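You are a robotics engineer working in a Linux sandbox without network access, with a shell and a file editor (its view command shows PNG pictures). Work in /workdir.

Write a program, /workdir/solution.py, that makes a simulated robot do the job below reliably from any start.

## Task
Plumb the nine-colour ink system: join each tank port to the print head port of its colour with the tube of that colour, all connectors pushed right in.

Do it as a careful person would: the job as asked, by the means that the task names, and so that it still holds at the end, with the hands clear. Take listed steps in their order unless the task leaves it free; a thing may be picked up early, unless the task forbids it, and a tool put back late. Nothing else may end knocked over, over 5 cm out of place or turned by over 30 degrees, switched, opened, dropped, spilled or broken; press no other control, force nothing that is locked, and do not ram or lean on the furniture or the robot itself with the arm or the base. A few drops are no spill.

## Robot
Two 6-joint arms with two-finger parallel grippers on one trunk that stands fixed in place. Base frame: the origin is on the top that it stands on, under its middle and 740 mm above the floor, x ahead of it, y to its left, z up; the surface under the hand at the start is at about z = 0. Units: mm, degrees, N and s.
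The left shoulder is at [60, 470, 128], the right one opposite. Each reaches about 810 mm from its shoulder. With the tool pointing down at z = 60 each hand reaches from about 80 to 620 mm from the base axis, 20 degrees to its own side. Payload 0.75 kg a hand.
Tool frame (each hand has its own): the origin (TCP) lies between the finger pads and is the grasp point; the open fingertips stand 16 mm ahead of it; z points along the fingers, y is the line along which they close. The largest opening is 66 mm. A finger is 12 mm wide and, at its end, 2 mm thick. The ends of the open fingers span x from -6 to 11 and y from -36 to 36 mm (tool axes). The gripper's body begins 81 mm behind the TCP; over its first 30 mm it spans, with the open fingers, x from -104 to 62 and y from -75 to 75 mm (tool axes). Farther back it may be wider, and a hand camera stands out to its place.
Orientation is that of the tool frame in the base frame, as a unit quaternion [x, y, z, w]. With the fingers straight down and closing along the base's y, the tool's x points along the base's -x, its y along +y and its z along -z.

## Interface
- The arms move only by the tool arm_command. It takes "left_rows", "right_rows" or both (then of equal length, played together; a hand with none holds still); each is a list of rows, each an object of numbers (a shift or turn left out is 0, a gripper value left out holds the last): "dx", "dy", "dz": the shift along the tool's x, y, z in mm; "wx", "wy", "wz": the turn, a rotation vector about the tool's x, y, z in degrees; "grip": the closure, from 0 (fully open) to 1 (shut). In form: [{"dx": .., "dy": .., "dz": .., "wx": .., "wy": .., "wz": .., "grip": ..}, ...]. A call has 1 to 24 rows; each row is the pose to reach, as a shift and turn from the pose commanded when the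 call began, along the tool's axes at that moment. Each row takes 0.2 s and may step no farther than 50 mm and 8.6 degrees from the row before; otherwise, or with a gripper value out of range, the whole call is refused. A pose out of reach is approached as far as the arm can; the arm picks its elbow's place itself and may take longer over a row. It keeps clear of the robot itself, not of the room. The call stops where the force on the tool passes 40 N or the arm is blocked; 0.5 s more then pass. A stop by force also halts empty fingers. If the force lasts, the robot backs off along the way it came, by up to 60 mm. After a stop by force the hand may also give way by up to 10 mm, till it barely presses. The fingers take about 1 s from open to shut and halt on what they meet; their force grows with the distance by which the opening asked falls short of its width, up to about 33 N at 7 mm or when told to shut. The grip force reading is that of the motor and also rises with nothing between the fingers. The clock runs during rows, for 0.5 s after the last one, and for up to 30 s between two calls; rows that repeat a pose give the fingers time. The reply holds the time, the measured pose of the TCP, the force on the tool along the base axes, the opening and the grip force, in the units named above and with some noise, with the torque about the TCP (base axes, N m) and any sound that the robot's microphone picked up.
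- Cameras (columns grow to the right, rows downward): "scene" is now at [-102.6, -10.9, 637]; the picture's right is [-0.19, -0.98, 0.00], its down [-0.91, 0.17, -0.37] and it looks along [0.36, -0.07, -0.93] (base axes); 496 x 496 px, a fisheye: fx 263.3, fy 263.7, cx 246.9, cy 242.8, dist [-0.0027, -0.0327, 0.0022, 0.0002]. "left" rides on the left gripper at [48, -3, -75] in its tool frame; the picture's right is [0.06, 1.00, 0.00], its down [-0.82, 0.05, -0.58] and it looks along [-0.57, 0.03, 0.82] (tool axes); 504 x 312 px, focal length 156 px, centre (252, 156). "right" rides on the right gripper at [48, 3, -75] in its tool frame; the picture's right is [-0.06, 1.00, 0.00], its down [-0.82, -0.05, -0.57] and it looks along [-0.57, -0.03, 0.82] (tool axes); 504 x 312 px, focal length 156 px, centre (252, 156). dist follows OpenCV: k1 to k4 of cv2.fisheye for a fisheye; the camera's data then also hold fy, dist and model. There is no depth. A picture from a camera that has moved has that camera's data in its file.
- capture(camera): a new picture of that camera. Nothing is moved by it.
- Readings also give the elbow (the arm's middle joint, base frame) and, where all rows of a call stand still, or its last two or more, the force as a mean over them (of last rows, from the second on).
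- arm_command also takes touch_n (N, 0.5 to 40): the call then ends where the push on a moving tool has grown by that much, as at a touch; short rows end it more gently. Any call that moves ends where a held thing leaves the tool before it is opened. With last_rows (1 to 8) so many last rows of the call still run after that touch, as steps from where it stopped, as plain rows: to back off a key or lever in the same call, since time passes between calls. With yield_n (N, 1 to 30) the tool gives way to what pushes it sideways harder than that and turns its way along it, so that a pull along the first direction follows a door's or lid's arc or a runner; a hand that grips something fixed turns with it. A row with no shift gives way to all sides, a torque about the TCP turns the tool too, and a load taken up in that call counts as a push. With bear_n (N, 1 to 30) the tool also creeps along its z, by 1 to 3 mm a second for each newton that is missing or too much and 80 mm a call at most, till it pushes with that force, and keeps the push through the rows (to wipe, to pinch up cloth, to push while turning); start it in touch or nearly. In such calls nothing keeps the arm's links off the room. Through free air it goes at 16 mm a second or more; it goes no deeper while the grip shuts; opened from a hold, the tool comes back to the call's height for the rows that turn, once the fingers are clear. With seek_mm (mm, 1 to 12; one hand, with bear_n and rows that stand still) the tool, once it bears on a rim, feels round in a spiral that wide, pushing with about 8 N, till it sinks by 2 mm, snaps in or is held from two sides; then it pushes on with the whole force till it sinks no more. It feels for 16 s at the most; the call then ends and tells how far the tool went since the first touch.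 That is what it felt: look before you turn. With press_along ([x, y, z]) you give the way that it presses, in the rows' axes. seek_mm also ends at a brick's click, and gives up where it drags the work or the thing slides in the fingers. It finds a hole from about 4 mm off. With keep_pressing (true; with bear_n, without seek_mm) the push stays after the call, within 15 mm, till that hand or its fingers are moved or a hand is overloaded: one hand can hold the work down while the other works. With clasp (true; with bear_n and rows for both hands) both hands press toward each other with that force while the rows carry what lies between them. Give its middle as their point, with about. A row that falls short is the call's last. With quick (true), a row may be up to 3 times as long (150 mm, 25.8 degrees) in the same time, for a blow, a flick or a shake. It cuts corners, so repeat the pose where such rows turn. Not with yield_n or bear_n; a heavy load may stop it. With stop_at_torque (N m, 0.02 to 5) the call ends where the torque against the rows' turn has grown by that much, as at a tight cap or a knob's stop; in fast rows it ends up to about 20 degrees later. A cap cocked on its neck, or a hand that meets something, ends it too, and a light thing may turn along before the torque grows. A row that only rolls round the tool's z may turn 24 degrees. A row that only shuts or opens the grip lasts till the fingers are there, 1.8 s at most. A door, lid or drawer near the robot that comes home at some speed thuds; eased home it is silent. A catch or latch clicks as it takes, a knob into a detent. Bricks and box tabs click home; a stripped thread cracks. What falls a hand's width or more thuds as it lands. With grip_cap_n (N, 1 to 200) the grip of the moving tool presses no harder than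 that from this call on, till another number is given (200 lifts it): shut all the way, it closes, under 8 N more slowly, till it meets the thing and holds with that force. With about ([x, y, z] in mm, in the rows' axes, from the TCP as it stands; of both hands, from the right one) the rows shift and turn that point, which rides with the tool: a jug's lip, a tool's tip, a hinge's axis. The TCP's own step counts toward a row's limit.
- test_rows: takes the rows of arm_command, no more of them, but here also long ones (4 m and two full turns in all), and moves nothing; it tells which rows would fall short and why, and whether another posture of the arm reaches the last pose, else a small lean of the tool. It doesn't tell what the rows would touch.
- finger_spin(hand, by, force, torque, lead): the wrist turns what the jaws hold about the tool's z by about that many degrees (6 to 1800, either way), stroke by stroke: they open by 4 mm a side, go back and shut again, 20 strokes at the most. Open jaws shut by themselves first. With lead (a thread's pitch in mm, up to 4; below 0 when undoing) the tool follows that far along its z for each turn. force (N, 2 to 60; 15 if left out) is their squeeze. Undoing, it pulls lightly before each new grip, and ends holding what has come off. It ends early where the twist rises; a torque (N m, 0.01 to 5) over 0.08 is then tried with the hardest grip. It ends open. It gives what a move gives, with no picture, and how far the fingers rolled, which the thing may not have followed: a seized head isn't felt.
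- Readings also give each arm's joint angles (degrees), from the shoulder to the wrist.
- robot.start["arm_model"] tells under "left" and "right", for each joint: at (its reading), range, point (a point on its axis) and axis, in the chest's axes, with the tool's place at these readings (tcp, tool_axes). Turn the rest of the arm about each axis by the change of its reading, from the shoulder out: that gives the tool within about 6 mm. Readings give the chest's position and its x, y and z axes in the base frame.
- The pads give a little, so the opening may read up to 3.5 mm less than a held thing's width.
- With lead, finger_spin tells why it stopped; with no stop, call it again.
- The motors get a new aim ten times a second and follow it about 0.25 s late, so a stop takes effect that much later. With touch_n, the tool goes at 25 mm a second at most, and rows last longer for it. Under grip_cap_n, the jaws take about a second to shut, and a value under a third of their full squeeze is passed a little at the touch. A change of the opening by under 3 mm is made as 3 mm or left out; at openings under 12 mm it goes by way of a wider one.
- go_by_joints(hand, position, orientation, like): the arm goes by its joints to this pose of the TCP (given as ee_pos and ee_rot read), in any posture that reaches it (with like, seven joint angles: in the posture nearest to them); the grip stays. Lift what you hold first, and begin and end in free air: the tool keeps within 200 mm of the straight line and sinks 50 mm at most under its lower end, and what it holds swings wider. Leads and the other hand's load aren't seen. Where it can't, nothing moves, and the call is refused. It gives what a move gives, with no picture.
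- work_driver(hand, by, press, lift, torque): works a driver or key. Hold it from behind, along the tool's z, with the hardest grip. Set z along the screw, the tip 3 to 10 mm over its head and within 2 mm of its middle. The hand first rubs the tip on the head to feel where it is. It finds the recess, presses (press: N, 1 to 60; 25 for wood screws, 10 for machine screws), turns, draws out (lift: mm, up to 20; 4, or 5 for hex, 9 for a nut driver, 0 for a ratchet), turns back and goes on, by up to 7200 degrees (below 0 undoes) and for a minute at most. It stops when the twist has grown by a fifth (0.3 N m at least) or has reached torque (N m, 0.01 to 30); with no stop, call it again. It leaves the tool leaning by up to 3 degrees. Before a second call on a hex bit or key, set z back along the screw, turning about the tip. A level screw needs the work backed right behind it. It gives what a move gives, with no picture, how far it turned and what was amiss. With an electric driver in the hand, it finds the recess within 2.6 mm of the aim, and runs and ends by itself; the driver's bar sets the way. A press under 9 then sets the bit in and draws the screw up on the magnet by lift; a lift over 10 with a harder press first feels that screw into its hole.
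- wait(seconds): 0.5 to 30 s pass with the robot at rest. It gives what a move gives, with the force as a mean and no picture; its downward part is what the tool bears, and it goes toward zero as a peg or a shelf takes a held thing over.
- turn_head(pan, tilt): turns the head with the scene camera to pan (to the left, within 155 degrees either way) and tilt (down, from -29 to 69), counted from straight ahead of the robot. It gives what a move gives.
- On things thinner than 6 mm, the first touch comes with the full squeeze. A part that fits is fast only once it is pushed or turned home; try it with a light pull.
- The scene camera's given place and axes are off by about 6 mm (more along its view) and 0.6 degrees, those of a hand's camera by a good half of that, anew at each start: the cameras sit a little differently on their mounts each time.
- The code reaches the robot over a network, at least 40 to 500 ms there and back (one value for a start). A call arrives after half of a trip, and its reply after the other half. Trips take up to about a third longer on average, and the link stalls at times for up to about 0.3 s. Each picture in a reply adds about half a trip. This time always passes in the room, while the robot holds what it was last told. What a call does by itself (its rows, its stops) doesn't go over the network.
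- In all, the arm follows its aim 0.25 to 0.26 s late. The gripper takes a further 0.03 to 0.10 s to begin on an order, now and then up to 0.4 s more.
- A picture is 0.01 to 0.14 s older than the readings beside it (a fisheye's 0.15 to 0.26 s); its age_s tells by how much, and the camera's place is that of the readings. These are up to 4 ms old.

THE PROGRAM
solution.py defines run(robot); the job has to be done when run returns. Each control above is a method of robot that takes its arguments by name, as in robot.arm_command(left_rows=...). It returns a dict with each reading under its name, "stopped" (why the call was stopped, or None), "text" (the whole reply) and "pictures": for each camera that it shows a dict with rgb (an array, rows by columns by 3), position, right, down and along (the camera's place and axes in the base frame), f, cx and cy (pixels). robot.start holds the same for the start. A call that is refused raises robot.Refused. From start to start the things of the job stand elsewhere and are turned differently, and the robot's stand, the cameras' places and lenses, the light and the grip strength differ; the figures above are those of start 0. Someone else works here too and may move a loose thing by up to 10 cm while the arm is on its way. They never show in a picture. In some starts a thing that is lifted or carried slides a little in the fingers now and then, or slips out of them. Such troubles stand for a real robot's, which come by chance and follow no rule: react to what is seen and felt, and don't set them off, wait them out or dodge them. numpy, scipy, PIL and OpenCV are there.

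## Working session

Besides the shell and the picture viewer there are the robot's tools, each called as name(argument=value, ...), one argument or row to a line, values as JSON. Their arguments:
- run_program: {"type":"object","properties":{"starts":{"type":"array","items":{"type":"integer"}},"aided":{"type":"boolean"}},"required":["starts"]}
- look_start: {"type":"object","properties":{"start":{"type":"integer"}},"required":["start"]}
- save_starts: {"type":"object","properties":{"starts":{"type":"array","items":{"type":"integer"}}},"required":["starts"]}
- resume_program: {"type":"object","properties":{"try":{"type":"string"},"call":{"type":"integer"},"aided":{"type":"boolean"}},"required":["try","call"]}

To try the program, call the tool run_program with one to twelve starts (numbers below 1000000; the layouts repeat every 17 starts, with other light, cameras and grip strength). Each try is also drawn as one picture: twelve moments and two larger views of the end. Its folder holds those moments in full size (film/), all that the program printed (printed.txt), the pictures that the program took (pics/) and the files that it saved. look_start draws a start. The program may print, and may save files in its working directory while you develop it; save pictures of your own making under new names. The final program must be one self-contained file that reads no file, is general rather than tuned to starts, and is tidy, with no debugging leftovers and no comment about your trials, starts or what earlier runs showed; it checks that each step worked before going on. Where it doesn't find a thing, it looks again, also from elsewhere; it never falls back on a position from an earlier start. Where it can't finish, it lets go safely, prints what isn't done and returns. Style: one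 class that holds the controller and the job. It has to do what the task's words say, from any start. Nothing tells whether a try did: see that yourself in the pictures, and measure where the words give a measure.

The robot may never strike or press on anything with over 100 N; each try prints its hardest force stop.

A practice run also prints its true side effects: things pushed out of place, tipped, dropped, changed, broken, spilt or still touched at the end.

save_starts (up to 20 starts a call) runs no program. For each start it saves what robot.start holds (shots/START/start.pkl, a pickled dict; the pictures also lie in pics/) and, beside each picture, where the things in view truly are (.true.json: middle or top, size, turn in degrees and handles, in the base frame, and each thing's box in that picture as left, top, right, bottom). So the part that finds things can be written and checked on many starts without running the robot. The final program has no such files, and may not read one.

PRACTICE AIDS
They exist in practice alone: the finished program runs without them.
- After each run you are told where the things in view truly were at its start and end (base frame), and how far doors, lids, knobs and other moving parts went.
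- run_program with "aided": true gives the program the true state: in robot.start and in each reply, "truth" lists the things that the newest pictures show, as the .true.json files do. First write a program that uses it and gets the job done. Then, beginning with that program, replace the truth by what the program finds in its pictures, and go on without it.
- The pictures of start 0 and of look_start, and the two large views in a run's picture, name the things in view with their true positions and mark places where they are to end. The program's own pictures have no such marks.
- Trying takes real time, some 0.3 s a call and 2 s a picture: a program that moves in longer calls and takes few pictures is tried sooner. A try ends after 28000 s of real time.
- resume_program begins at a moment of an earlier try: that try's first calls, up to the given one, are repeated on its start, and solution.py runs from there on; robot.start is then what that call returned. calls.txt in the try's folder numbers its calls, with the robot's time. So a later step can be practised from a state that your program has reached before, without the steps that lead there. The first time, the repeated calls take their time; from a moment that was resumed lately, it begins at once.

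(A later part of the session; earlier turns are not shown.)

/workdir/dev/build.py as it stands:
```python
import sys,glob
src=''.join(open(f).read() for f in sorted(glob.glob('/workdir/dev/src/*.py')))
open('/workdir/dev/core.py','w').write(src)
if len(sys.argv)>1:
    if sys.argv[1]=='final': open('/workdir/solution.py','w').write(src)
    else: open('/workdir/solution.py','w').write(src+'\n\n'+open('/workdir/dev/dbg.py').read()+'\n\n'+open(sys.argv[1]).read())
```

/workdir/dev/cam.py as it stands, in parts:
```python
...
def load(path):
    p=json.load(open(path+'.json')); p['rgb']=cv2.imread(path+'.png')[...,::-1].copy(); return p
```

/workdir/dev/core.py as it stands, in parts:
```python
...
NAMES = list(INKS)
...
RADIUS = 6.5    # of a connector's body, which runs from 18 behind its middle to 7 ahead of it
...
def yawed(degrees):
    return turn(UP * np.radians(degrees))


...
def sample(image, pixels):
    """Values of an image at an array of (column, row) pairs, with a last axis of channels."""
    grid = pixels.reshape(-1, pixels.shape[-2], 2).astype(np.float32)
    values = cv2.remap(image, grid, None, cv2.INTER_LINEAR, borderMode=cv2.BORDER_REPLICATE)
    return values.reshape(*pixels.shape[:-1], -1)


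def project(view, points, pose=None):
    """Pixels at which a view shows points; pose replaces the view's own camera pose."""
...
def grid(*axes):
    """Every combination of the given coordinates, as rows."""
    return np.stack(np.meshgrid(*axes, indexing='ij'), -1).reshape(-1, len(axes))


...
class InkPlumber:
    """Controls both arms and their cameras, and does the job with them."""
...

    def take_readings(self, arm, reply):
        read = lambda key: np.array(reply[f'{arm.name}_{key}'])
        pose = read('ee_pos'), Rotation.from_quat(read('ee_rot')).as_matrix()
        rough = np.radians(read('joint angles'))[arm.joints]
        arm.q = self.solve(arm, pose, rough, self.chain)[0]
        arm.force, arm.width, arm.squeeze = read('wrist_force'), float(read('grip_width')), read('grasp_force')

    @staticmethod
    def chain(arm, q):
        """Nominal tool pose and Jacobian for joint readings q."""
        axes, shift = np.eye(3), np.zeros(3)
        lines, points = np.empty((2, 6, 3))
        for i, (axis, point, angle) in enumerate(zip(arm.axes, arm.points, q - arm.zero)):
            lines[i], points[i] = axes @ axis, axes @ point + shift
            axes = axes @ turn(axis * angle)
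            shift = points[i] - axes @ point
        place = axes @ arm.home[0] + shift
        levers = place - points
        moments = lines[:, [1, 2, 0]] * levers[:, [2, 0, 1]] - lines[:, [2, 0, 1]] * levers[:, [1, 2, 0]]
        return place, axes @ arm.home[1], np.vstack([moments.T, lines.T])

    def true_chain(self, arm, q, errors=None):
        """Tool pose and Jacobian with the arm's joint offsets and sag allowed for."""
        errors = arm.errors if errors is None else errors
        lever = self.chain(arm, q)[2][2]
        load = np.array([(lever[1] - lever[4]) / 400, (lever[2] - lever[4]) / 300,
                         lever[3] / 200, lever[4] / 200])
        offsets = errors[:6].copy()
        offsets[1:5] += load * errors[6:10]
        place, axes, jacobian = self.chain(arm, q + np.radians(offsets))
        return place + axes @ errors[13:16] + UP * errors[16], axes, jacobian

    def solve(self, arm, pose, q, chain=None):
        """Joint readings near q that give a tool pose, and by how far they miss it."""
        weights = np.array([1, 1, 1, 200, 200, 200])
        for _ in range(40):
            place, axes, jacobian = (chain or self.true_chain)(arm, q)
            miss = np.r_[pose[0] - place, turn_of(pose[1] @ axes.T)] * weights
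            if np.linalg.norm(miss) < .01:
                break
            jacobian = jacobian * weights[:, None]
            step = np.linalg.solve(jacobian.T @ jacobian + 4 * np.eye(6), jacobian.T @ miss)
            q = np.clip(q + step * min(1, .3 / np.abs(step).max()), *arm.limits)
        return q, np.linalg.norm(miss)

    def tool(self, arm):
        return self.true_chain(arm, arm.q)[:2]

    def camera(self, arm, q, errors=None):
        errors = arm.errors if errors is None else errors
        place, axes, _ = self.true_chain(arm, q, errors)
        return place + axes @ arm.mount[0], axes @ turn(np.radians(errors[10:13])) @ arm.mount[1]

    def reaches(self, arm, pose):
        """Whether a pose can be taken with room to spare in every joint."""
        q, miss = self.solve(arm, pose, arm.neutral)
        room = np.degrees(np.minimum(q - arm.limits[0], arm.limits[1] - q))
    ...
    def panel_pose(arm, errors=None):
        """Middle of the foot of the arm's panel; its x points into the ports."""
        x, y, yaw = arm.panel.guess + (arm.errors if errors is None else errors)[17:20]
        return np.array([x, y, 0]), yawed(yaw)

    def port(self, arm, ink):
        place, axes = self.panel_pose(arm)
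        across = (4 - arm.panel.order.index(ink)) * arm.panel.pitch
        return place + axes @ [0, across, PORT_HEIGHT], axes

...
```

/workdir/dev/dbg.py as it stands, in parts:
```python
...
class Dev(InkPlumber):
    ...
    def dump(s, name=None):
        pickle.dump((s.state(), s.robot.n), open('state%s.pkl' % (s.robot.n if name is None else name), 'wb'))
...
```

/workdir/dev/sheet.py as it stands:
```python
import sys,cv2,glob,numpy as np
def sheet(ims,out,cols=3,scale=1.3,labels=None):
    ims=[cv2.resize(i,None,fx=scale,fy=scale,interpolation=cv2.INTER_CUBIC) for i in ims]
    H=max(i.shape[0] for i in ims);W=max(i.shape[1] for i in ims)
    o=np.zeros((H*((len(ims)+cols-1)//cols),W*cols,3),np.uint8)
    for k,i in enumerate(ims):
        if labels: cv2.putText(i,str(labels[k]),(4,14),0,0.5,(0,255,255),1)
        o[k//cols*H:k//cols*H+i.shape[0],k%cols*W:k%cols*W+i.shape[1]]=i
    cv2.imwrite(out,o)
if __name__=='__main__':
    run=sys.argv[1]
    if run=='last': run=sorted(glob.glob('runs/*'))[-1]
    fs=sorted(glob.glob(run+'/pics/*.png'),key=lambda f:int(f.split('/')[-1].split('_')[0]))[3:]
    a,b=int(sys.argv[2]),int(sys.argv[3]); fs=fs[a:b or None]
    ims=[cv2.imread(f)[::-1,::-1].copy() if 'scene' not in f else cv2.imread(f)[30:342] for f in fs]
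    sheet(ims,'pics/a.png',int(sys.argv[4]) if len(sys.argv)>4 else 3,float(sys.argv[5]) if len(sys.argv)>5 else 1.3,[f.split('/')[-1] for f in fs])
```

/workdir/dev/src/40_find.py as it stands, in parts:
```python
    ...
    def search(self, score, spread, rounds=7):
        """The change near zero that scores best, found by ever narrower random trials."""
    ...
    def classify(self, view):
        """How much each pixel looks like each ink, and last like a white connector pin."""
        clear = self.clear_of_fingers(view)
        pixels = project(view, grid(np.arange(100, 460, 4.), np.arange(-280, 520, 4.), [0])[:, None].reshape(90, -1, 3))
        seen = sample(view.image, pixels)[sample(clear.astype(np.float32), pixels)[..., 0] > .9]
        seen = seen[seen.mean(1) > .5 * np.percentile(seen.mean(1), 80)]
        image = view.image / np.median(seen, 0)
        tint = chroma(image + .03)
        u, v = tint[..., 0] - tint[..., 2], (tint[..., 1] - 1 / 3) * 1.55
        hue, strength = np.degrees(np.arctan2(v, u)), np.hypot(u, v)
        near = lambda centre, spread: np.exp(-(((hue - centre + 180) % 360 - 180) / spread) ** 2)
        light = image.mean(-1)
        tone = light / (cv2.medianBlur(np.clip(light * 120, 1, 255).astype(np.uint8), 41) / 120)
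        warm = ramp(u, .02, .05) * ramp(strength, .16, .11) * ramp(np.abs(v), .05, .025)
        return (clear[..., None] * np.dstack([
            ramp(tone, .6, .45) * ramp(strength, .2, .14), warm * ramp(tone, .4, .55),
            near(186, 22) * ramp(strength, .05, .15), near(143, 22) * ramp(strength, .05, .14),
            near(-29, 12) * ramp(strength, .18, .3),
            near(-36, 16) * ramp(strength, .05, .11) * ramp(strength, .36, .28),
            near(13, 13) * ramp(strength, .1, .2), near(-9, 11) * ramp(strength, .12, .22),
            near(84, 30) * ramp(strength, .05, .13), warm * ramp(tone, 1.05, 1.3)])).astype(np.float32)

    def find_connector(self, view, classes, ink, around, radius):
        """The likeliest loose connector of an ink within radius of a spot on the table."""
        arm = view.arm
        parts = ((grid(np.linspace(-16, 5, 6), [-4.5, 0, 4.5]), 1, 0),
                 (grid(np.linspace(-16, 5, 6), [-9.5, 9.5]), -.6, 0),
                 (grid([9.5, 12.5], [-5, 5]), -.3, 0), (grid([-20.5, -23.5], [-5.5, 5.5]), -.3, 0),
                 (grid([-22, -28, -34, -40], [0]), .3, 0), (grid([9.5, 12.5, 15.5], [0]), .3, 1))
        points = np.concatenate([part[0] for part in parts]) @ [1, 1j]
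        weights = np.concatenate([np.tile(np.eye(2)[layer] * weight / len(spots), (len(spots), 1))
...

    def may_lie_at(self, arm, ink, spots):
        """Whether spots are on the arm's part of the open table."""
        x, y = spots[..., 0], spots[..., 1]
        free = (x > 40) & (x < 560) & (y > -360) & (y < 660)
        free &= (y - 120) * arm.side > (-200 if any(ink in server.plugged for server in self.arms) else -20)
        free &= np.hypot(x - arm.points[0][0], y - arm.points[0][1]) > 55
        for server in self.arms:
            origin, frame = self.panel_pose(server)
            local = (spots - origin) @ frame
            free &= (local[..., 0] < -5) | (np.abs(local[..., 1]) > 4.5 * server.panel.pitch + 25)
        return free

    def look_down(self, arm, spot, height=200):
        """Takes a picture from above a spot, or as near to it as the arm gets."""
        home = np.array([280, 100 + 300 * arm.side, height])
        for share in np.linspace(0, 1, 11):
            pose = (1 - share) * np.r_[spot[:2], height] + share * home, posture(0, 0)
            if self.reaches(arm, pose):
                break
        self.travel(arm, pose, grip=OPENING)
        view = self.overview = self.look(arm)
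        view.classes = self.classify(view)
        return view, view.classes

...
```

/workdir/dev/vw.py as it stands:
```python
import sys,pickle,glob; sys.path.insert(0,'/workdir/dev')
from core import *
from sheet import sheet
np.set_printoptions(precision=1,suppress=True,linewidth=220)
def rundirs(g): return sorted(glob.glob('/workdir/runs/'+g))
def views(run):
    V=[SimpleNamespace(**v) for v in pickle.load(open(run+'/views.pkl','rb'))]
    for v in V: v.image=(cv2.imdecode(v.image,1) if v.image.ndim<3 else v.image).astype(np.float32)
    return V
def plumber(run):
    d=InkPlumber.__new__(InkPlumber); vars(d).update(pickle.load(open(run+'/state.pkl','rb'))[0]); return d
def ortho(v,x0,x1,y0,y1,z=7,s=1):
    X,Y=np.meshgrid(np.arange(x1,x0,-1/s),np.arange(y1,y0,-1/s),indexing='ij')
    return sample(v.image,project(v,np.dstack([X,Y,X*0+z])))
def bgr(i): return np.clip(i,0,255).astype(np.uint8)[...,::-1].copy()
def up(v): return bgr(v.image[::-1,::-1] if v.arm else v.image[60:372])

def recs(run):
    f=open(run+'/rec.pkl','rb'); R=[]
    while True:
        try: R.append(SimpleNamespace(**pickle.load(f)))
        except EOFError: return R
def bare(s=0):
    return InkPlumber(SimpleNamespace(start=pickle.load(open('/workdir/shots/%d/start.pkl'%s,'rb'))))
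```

View /workdir/pics/a.png

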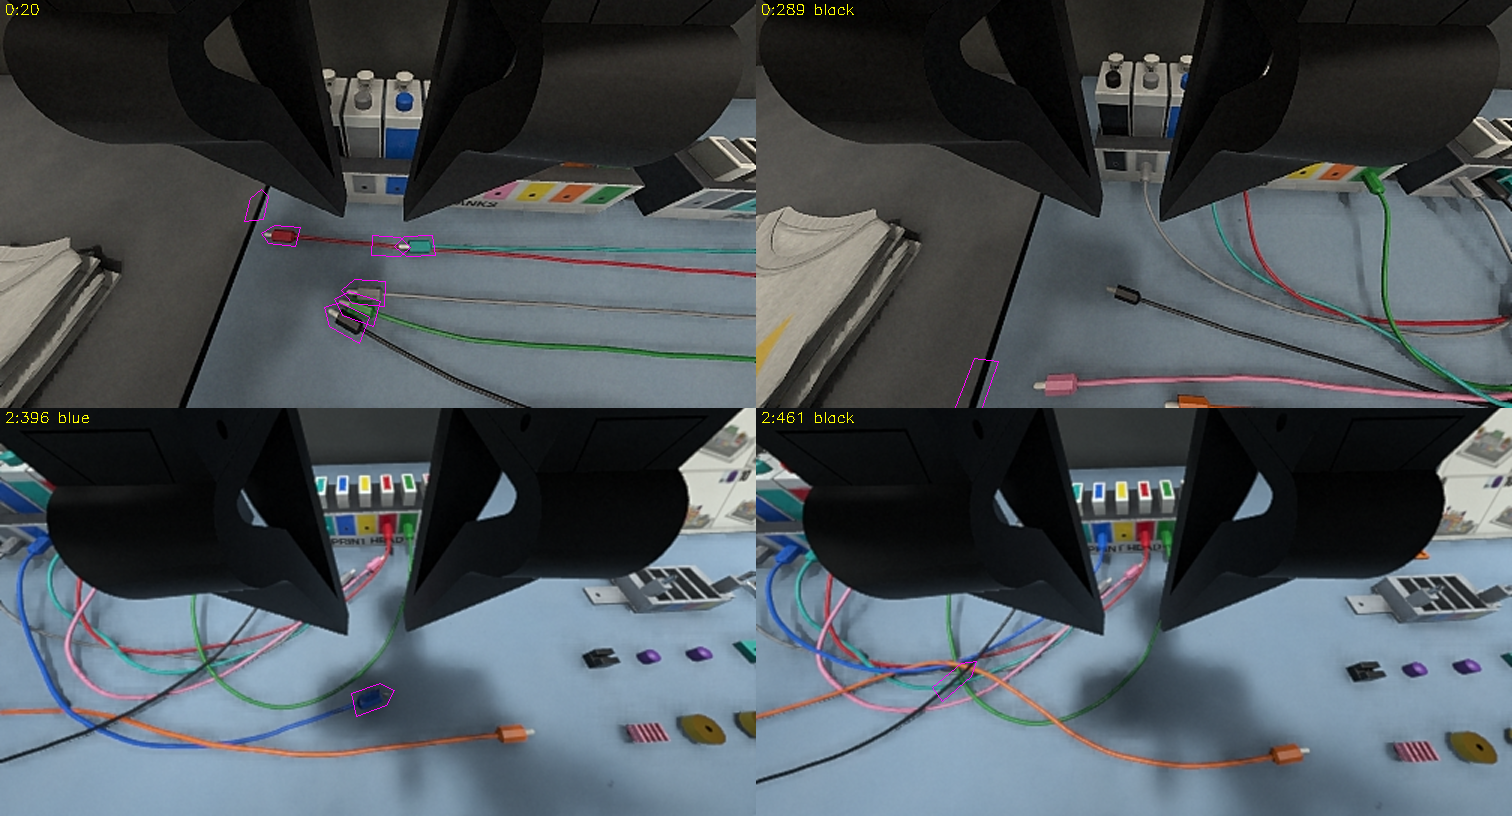

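```bash
cd /workdir && python3 - <<'E'
s=open('dev/src/40_find.py').read()
i=s.index("    def find_connector"); j=s.index("    def may_lie_at")
s=s[:i]+'''    @staticmethod
    def on_table(view, image, poses, points, height=RADIUS):
        """Values of an image at points (along, across) of things that lie at poses (x, y, yaw)."""
        spots = (poses[:, :2] @ [1, 1j])[:, None] + np.exp(1j * np.radians(poses[:, 2:])) * (points @ [1, 1j])
        return sample(image, project(view, np.dstack([spots.real, spots.imag, np.full(spots.shape, height)])))

    def find_connectors(self, view, ink, around, radius):
        """What looks like a loose connector of an ink within radius of a spot, the likeliest first."""
        body = grid(np.linspace(-16, 5, 6), [-4.5, 0, 4.5])
        parts = ((body, 1, 0), (grid(np.linspace(-16, 5, 6), [-9.5, 9.5]), -.6, 0),
                 (grid([9.5, 12.5], [-5, 5]), -.3, 0), (grid([-20.5, -23.5], [-5.5, 5.5]), -.3, 0),
                 (grid([-22, -28, -34, -40], [0]), .3, 0), (grid([9.5, 12.5, 15.5], [0]), .3, 1))
        points = np.concatenate([part[0] for part in parts])
        weights = np.concatenate([np.tile(np.eye(2)[layer] * weight / len(spots), (len(spots), 1))
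                                  for spots, weight, layer in parts])
        maps = cv2.GaussianBlur(view.inks[..., [ink, -1]], (0, 0), .6)
        score = lambda poses: (self.on_table(view, maps, poses, points) * weights).sum((1, 2))
        steps = np.arange(-radius, radius + 1, 2.)
        spots = (grid(steps, steps, [0]) + [*around[:2], RADIUS]).reshape(len(steps), -1, 3)
        seen = sample(maps, project(view, spots))[..., 0]
        blobs = cv2.GaussianBlur(seen, (0, 0), 2.2) - .7 * cv2.GaussianBlur(seen, (0, 0), 6)
        blobs *= self.may_lie_at(view, ink, spots) & (blobs == cv2.dilate(blobs, np.ones((9, 9))))
        poses = []
        for peak in np.argsort(-blobs, None)[:25]:
            if blobs.flat[peak] > .05:
                trials = grid([-4, 0, 4], [-4, 0, 4], np.arange(-180, 180, 8)).astype(float)
                ahead = np.exp(1j * np.radians(trials[:, 2])) * 5.5
                trials[:, :2] += spots.reshape(-1, 3)[peak, :2] + np.c_[ahead.real, ahead.imag]
                poses.append(trials[score(trials).argmax()])
        found = []
        for pose in sorted(poses, key=lambda pose: -score(pose[None])[0])[:4]:
            pose = pose + self.search(lambda trials: score(pose + trials), [2, 2, 6], 4)
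            place, axis = np.r_[pose[:2], RADIUS], yawed(pose[2])[:, 0]
            sight = place - view.pose[0]
            shares = self.on_table(view, view.inks, pose[None], body)[0].mean(0)[:9]
            found.append(SimpleNamespace(
                score=score(pose[None])[0] - (shares.max() - shares[ink]), yaw=(pose[2] + 180) % 360 - 180,
                place=place - 4.2 * max(0, axis @ sight / -sight[2]) * axis, shares=shares,
                parts=[self.on_table(view, maps, pose[None], p[0])[0, :, p[2]].mean() for p in parts]))
        return sorted(found, key=lambda connector: -connector.score)

'''+s[j:]
i=s.index("    def may_lie_at"); j=s.index("    def look_down")
s=s[:i]+'''    def may_lie_at(self, view, ink, spots):
        """Whether the loose end that a view's arm has to plug in may lie at spots on the table."""
        arm, x, y = view.arm, spots[..., 0], spots[..., 1]
        other = self.arms[arm is self.left]
        free = (x > 40) & (x < 560) & (y > -360) & (y < 660)
        free &= (y - 120) * arm.side > (-200 if ink in other.plugged else -20)
        free &= np.hypot(x - arm.points[0][0], y - arm.points[0][1]) > 80
        for server in self.arms:
            origin, frame = self.panel_pose(server)
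            local = (spots - origin) @ frame
            free &= (local[..., 0] < -5) | (np.abs(local[..., 1]) > 4.5 * server.panel.pitch + 25)
        if ink in other.plugged:
            place, axes = self.port(other, ink)
            sight = place - 13 * axes[:, 0] - view.pose[0]
            behind = view.pose[0] + sight * (RADIUS - view.pose[0][2]) / sight[2]
            free &= np.linalg.norm(spots - behind, axis=-1) > 32
        return free

'''+s[j:]
s=s.replace('''        seen = sample(view.image, pixels)[sample(clear.astype(np.float32), pixels)[..., 0] > .9]
''','''        seen = sample(view.image, pixels)[sample(clear.astype(np.float32), pixels)[..., 0] > .9]
        if len(seen) < 100:
            seen = view.image[clear]
''')
open('dev/src/40_find.py','w').write(s)
E
python3 dev/build.py; cat > dev/t14.py <<'E'
from vw import *
import time
out=[]
for run in rundirs('020*'):
    d=plumber(run); K=pickle.load(open(run+'/views.pkl','rb'))
    for k,v in enumerate(K):
        if not(v['stage'] and v.get('found')): continue
        ink=v['ink']; name=v['arm'].name
        truth=None
        for w in K[k:k+3]:
            if w['by']=='hover' and w['ink']==ink and w['arm'].name==name and w['found'][0][1] and w['found'][0][1].score>1.1: truth=w['found'][0][1]; break
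        v=SimpleNamespace(**v); v.image=cv2.imdecode(v.image,1).astype(np.float32)
        arm=d.left if name=='left' else d.right; keep=v.arm; v.arm=arm
        for a in d.arms: a.plugged={ink}
        t=time.time(); v.inks=d.classify(v); F=d.find_connectors(v,ink,*v.found[0][2:]); t=time.time()-t
        for c in F:
            ok=truth is not None and np.linalg.norm(c.place-truth.place)<9 and abs((c.yaw-truth.yaw+180)%360-180)<30
            near=truth is not None and np.linalg.norm(c.place-truth.place)<30
            out.append(dict(run=run[-1],n=v.n,by=v.by,ink=ink,c=c,ok=ok,near=near,truth=truth is not None,t=t,first=c is F[0]))
pickle.dump(out,open('/tmp/det.pkl','wb'))
np.set_printoptions(precision=2)
print('time',np.mean([o['t'] for o in out]))
for by in('look_down','hover'):
  for ink in range(9):
    T=[o for o in out if o['by']==by and o['ink']==ink and o['ok']]; Fa=sorted([o for o in out if o['by']==by and o['ink']==ink and not o['ok']],key=lambda o:-o['c'].score)
    print(by[:4],NAMES[ink],'true min %.2f'%min(o['c'].score for o in T),'parts min',np.min([o['c'].parts for o in T],0)[[0,4,5]],'rival %.2f'%max(np.delete(o['c'].shares,ink).max() for o in T),'false',['%s:%d %.2f%s pin%.1f'%(o['run'],o['n'],o['c'].score,'n' if o['near'] else '' if o['truth'] else '?',o['c'].parts[5]) for o in Fa[:4]])
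E
cd dev && python3 t14.py
```

```text
Traceback (most recent call last):
  File "/workdir/dev/t14.py", line 11, in <module>
    if w['by']=='hover' and w['ink']==ink and w['arm'].name==name and w['found'][0][1] and w['found'][0][1].score>1.1: truth=w['found'][0][1]; break
                                                                      ~^^^^^^^^^
KeyError: 'found'
```

```bash
cd /workdir/dev && sed -i "s/and w\['found'\]\[0\]\[1\] and/and w.get('found') and w['found'][0][1] and/" t14.py && python3 t14.py
```

```text
time 0.10958555325638825
look black true min 0.94 parts min [0.56 0.24 0.47] rival 0.46 false ['3:299 1.21? pin0.9', '0:257 0.99? pin0.9', '3:299 0.84? pin0.0', '0:263 0.81 pin0.0']
look grey true min 1.07 parts min [0.72 0.5  0.66] rival 0.16 false ['3:148 1.23? pin0.9', '0:180 0.92 pin0.8', '1:155 0.80 pin0.7', '0:154 0.79 pin0.6']
look blue true min 1.14 parts min [0.72 0.68 0.19] rival 0.02 false ['0:478 0.81? pin0.0', '0:478 0.79? pin0.0', '0:478 0.73? pin0.0', '0:478 0.71? pin0.0']
look teal true min 1.31 parts min [0.9  0.56 0.56] rival 0.04 false ['0:73 0.69 pin0.0', '0:47 0.67 pin0.0', '7:73 0.64 pin0.0', '1:74 0.63 pin0.0']
look red true min 1.14 parts min [0.8  0.36 0.28] rival 0.20 false ['0:127 0.61 pin0.0', '0:127 0.61 pin0.0', '0:99 0.60 pin0.0', '3:98 0.59 pin0.0']
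look pink true min 1.09 parts min [0.79 0.89 0.6 ] rival 0.31 false ['1:531 1.12? pin0.6', '1:269 1.06? pin0.5', '1:543 0.89? pin0.0', '1:259 0.83? pin0.0']
look yellow true min 1.36 parts min [0.91 0.9  0.64] rival 0.06 false ['0:509 0.71 pin0.0', '3:475 0.70 pin0.0', '0:509 0.70 pin0.0', '3:449 0.70 pin0.0']
look orange true min 0.90 parts min [0.73 0.26 0.2 ] rival 0.21 false ['4:439 0.83 pin0.0', '4:721 0.82? pin0.5', '3:348 0.79 pin0.0', '4:690 0.78? pin0.5']
look green true min 1.03 parts min [0.58 0.45 0.19] rival 0.15 false ['4:307 0.79 pin0.0', '7:178 0.61 pin0.0', '4:217 0.61 pin0.0', '3:198 0.61 pin0.0']
hove black true min 1.04 parts min [0.7  0.61 0.62] rival 0.32 false ['3:301 1.09? pin0.7', '3:301 1.04? pin0.6', '4:524 0.89n pin0.0', '0:292 0.72? pin0.0']
hove grey true min 1.11 parts min [0.56 0.77 0.64] rival 0.27 false ['3:150 0.95? pin0.7', '2:209 0.80? pin0.9', '7:231 0.76 pin1.0', '2:156 0.75 pin0.7']
hove blue true min 1.27 parts min [0.94 0.89 0.52] rival 0.03 false ['0:480 0.85? pin0.0', '7:513 0.75 pin0.0', '0:468 0.74? pin0.0', '0:480 0.68? pin0.0']
hove teal true min 1.31 parts min [0.96 0.98 0.51] rival 0.03 false []
hove red true min 1.39 parts min [0.95 0.97 0.57] rival 0.06 false []
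hove pink true min 1.18 parts min [0.87 0.92 0.34] rival 0.61 false ['1:533 1.06? pin0.0', '1:265 0.93? pin0.8', '2:307 0.82? pin0.0', '2:284 0.77? pin0.0']
hove yellow true min 1.31 parts min [0.96 0.96 0.52] rival 0.04 false []
hove orange true min 1.12 parts min [0.91 0.64 0.  ] rival 0.14 false ['4:723 0.97? pin0.4', '4:692 0.84? pin0.5', '4:429 0.71 pin0.0', '4:429 0.71 pin0.0']
hove green true min 1.35 parts min [0.89 0.92 0.59] rival 0.01 false ['1:234 0.77 pin0.0', '4:309 0.63 pin0.0']
```

```bash
cd /workdir/dev && ls src && cat > t15.py <<'E'
from vw import *
out=pickle.load(open('/tmp/det.pkl','rb')); ims=[];L=[];cache={}
sel=[o for o in out if not o['ok'] and o['ink'] in (0,1) and o['c'].score>.74]
for o in sorted(sel,key=lambda o:-o['c'].score)[:21]:
    run='/workdir/runs/020_start'+o['run']
    if run not in cache: cache[run]=pickle.load(open(run+'/views.pkl','rb'))
    v=SimpleNamespace(**[v for v in cache[run] if v['n']==o['n']][0]); v.image=cv2.imdecode(v.image,1).astype(np.float32); S=2.8; c=o['c']
    X,Y=np.meshgrid(np.arange(35,-45,-1/S),np.arange(35,-35,-1/S),indexing='ij')
    im=sample(v.image,project(v,c.place+np.dstack([X,Y,0*X])@yawed(c.yaw).T)); im=bgr(255*(im/np.percentile(im,99.5)).clip(0,1)**.8)
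    cv2.rectangle(im,(int(28.5*S),int(28*S)),(int(41.5*S),int(53*S)),(255,0,255),1)
    ims.append(im); L.append('%s:%d %s %.2f'%(o['run'],o['n'],NAMES[o['ink']],c.score))
sheet(ims,'/workdir/pics/a.png',7,1,L)
E
python3 t15.py
```

```text
00_head.py
10_kin.py
20_move.py
30_panel.py
40_find.py
50_grasp.py
60_plug.py
70_job.py
```

View /workdir/pics/a.png

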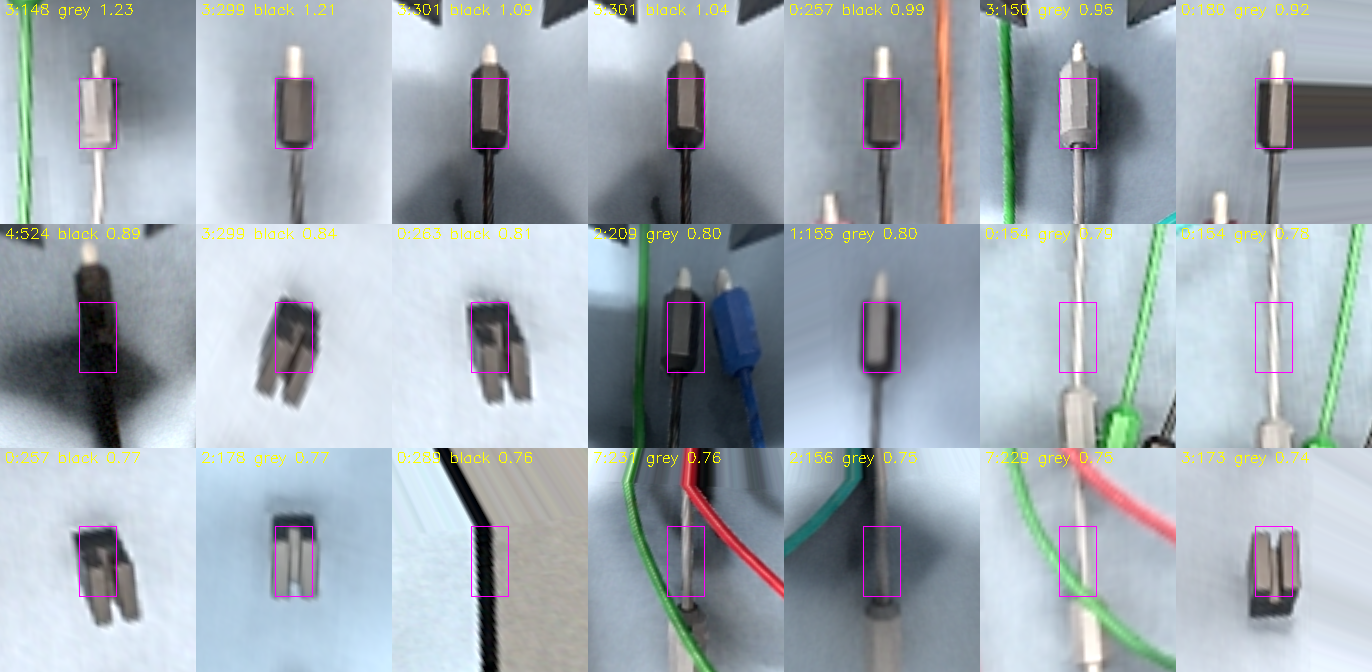

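```bash
cd /workdir/dev && cat > t16.py <<'E'
from vw import *
out=pickle.load(open('/tmp/det.pkl','rb')); cache={}
np.set_printoptions(precision=2)
sel=[o for o in out if o['ink'] in (0,1) and (o['ok'] or o['c'].score>.79 and o['c'].parts[5]>.5)]
R=[]
for o in sel:
    run='/workdir/runs/020_start'+o['run']
    if run not in cache: cache[run]=pickle.load(open(run+'/views.pkl','rb'))
    v=SimpleNamespace(**[v for v in cache[run] if v['n']==o['n']][0]); v.image=cv2.imdecode(v.image,1).astype(np.float32); c=o['c']
    P=np.r_[c.place[:2],c.yaw][None]; L=v.image.mean(-1); at=lambda pts: InkPlumber.on_table(v,L,P,pts)[0,:,0]
    body=at(grid(np.linspace(-15,4,8),np.linspace(-5,5,7))); pin=at(grid(np.linspace(9,22,8),[-1,0,1])); tab=at(grid(np.linspace(-16,16,8),[-15,-12,12,15]))
    R.append((o['ink'],o['ok'],o['run'],o['n'],o['by'][:4],np.percentile(body,[25,50,75])/np.median(tab),np.percentile(body,[25,50])/np.percentile(pin,90),c.shares[:2]))
for ink in (0,1):
    A=np.array([np.r_[r[5],r[6],r[7]] for r in R if r[0]==ink and r[1]]); print(NAMES[ink],len(A)); print(np.percentile(A,[0,10,50,90,100],axis=0))
for r in R:
    if not r[1]: print(r)
E
python3 t16.py
```

```text
black 22
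[[0.08 0.12 0.18 0.04 0.07 0.61 0.  ]
 [0.09 0.15 0.2  0.06 0.08 0.69 0.  ]
 [0.2  0.27 0.32 0.11 0.16 0.89 0.08]
 [0.34 0.47 0.58 0.22 0.33 0.99 0.31]
 [0.41 0.53 0.74 0.31 0.41 1.   0.46]]
grey 22
[[0.37 0.7  0.86 0.17 0.32 0.   0.58]
 [0.66 0.8  0.98 0.34 0.39 0.   0.75]
 [0.86 1.   1.14 0.51 0.6  0.   0.96]
 [1.12 1.26 1.34 0.71 0.75 0.01 1.  ]
 [1.23 1.32 1.42 0.75 0.79 0.09 1.  ]]
(1, np.False_, '0', 180, 'look', array([0.25, 0.48, 0.86]), array([0.15, 0.29]), array([0.5 , 0.49], dtype=float32))
(0, False, '0', 257, 'look', array([0.48, 0.54, 0.57]), array([0.22, 0.25]), array([0.61, 0.5 ], dtype=float32))
(1, np.False_, '1', 155, 'look', array([0.37, 0.62, 0.84]), array([0.28, 0.47]), array([0.27, 0.63], dtype=float32))
(1, False, '2', 209, 'hove', array([0.32, 0.78, 1.25]), array([0.09, 0.21]), array([0.24, 0.56], dtype=float32))
(1, False, '3', 148, 'look', array([1.  , 1.25, 1.35]), array([0.64, 0.81]), array([0.08, 0.8 ], dtype=float32))
(1, False, '3', 150, 'hove', array([0.87, 1.38, 1.51]), array([0.32, 0.51]), array([0.05, 0.51], dtype=float32))
(0, False, '3', 299, 'look', array([0.42, 0.47, 0.55]), array([0.26, 0.29]), array([0.8 , 0.32], dtype=float32))
(0, False, '3', 301, 'hove', array([0.2 , 0.28, 0.61]), array([0.13, 0.18]), array([0.7 , 0.32], dtype=float32))
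(0, False, '3', 301, 'hove', array([0.2 , 0.25, 0.61]), array([0.13, 0.16]), array([0.73, 0.28], dtype=float32))
```

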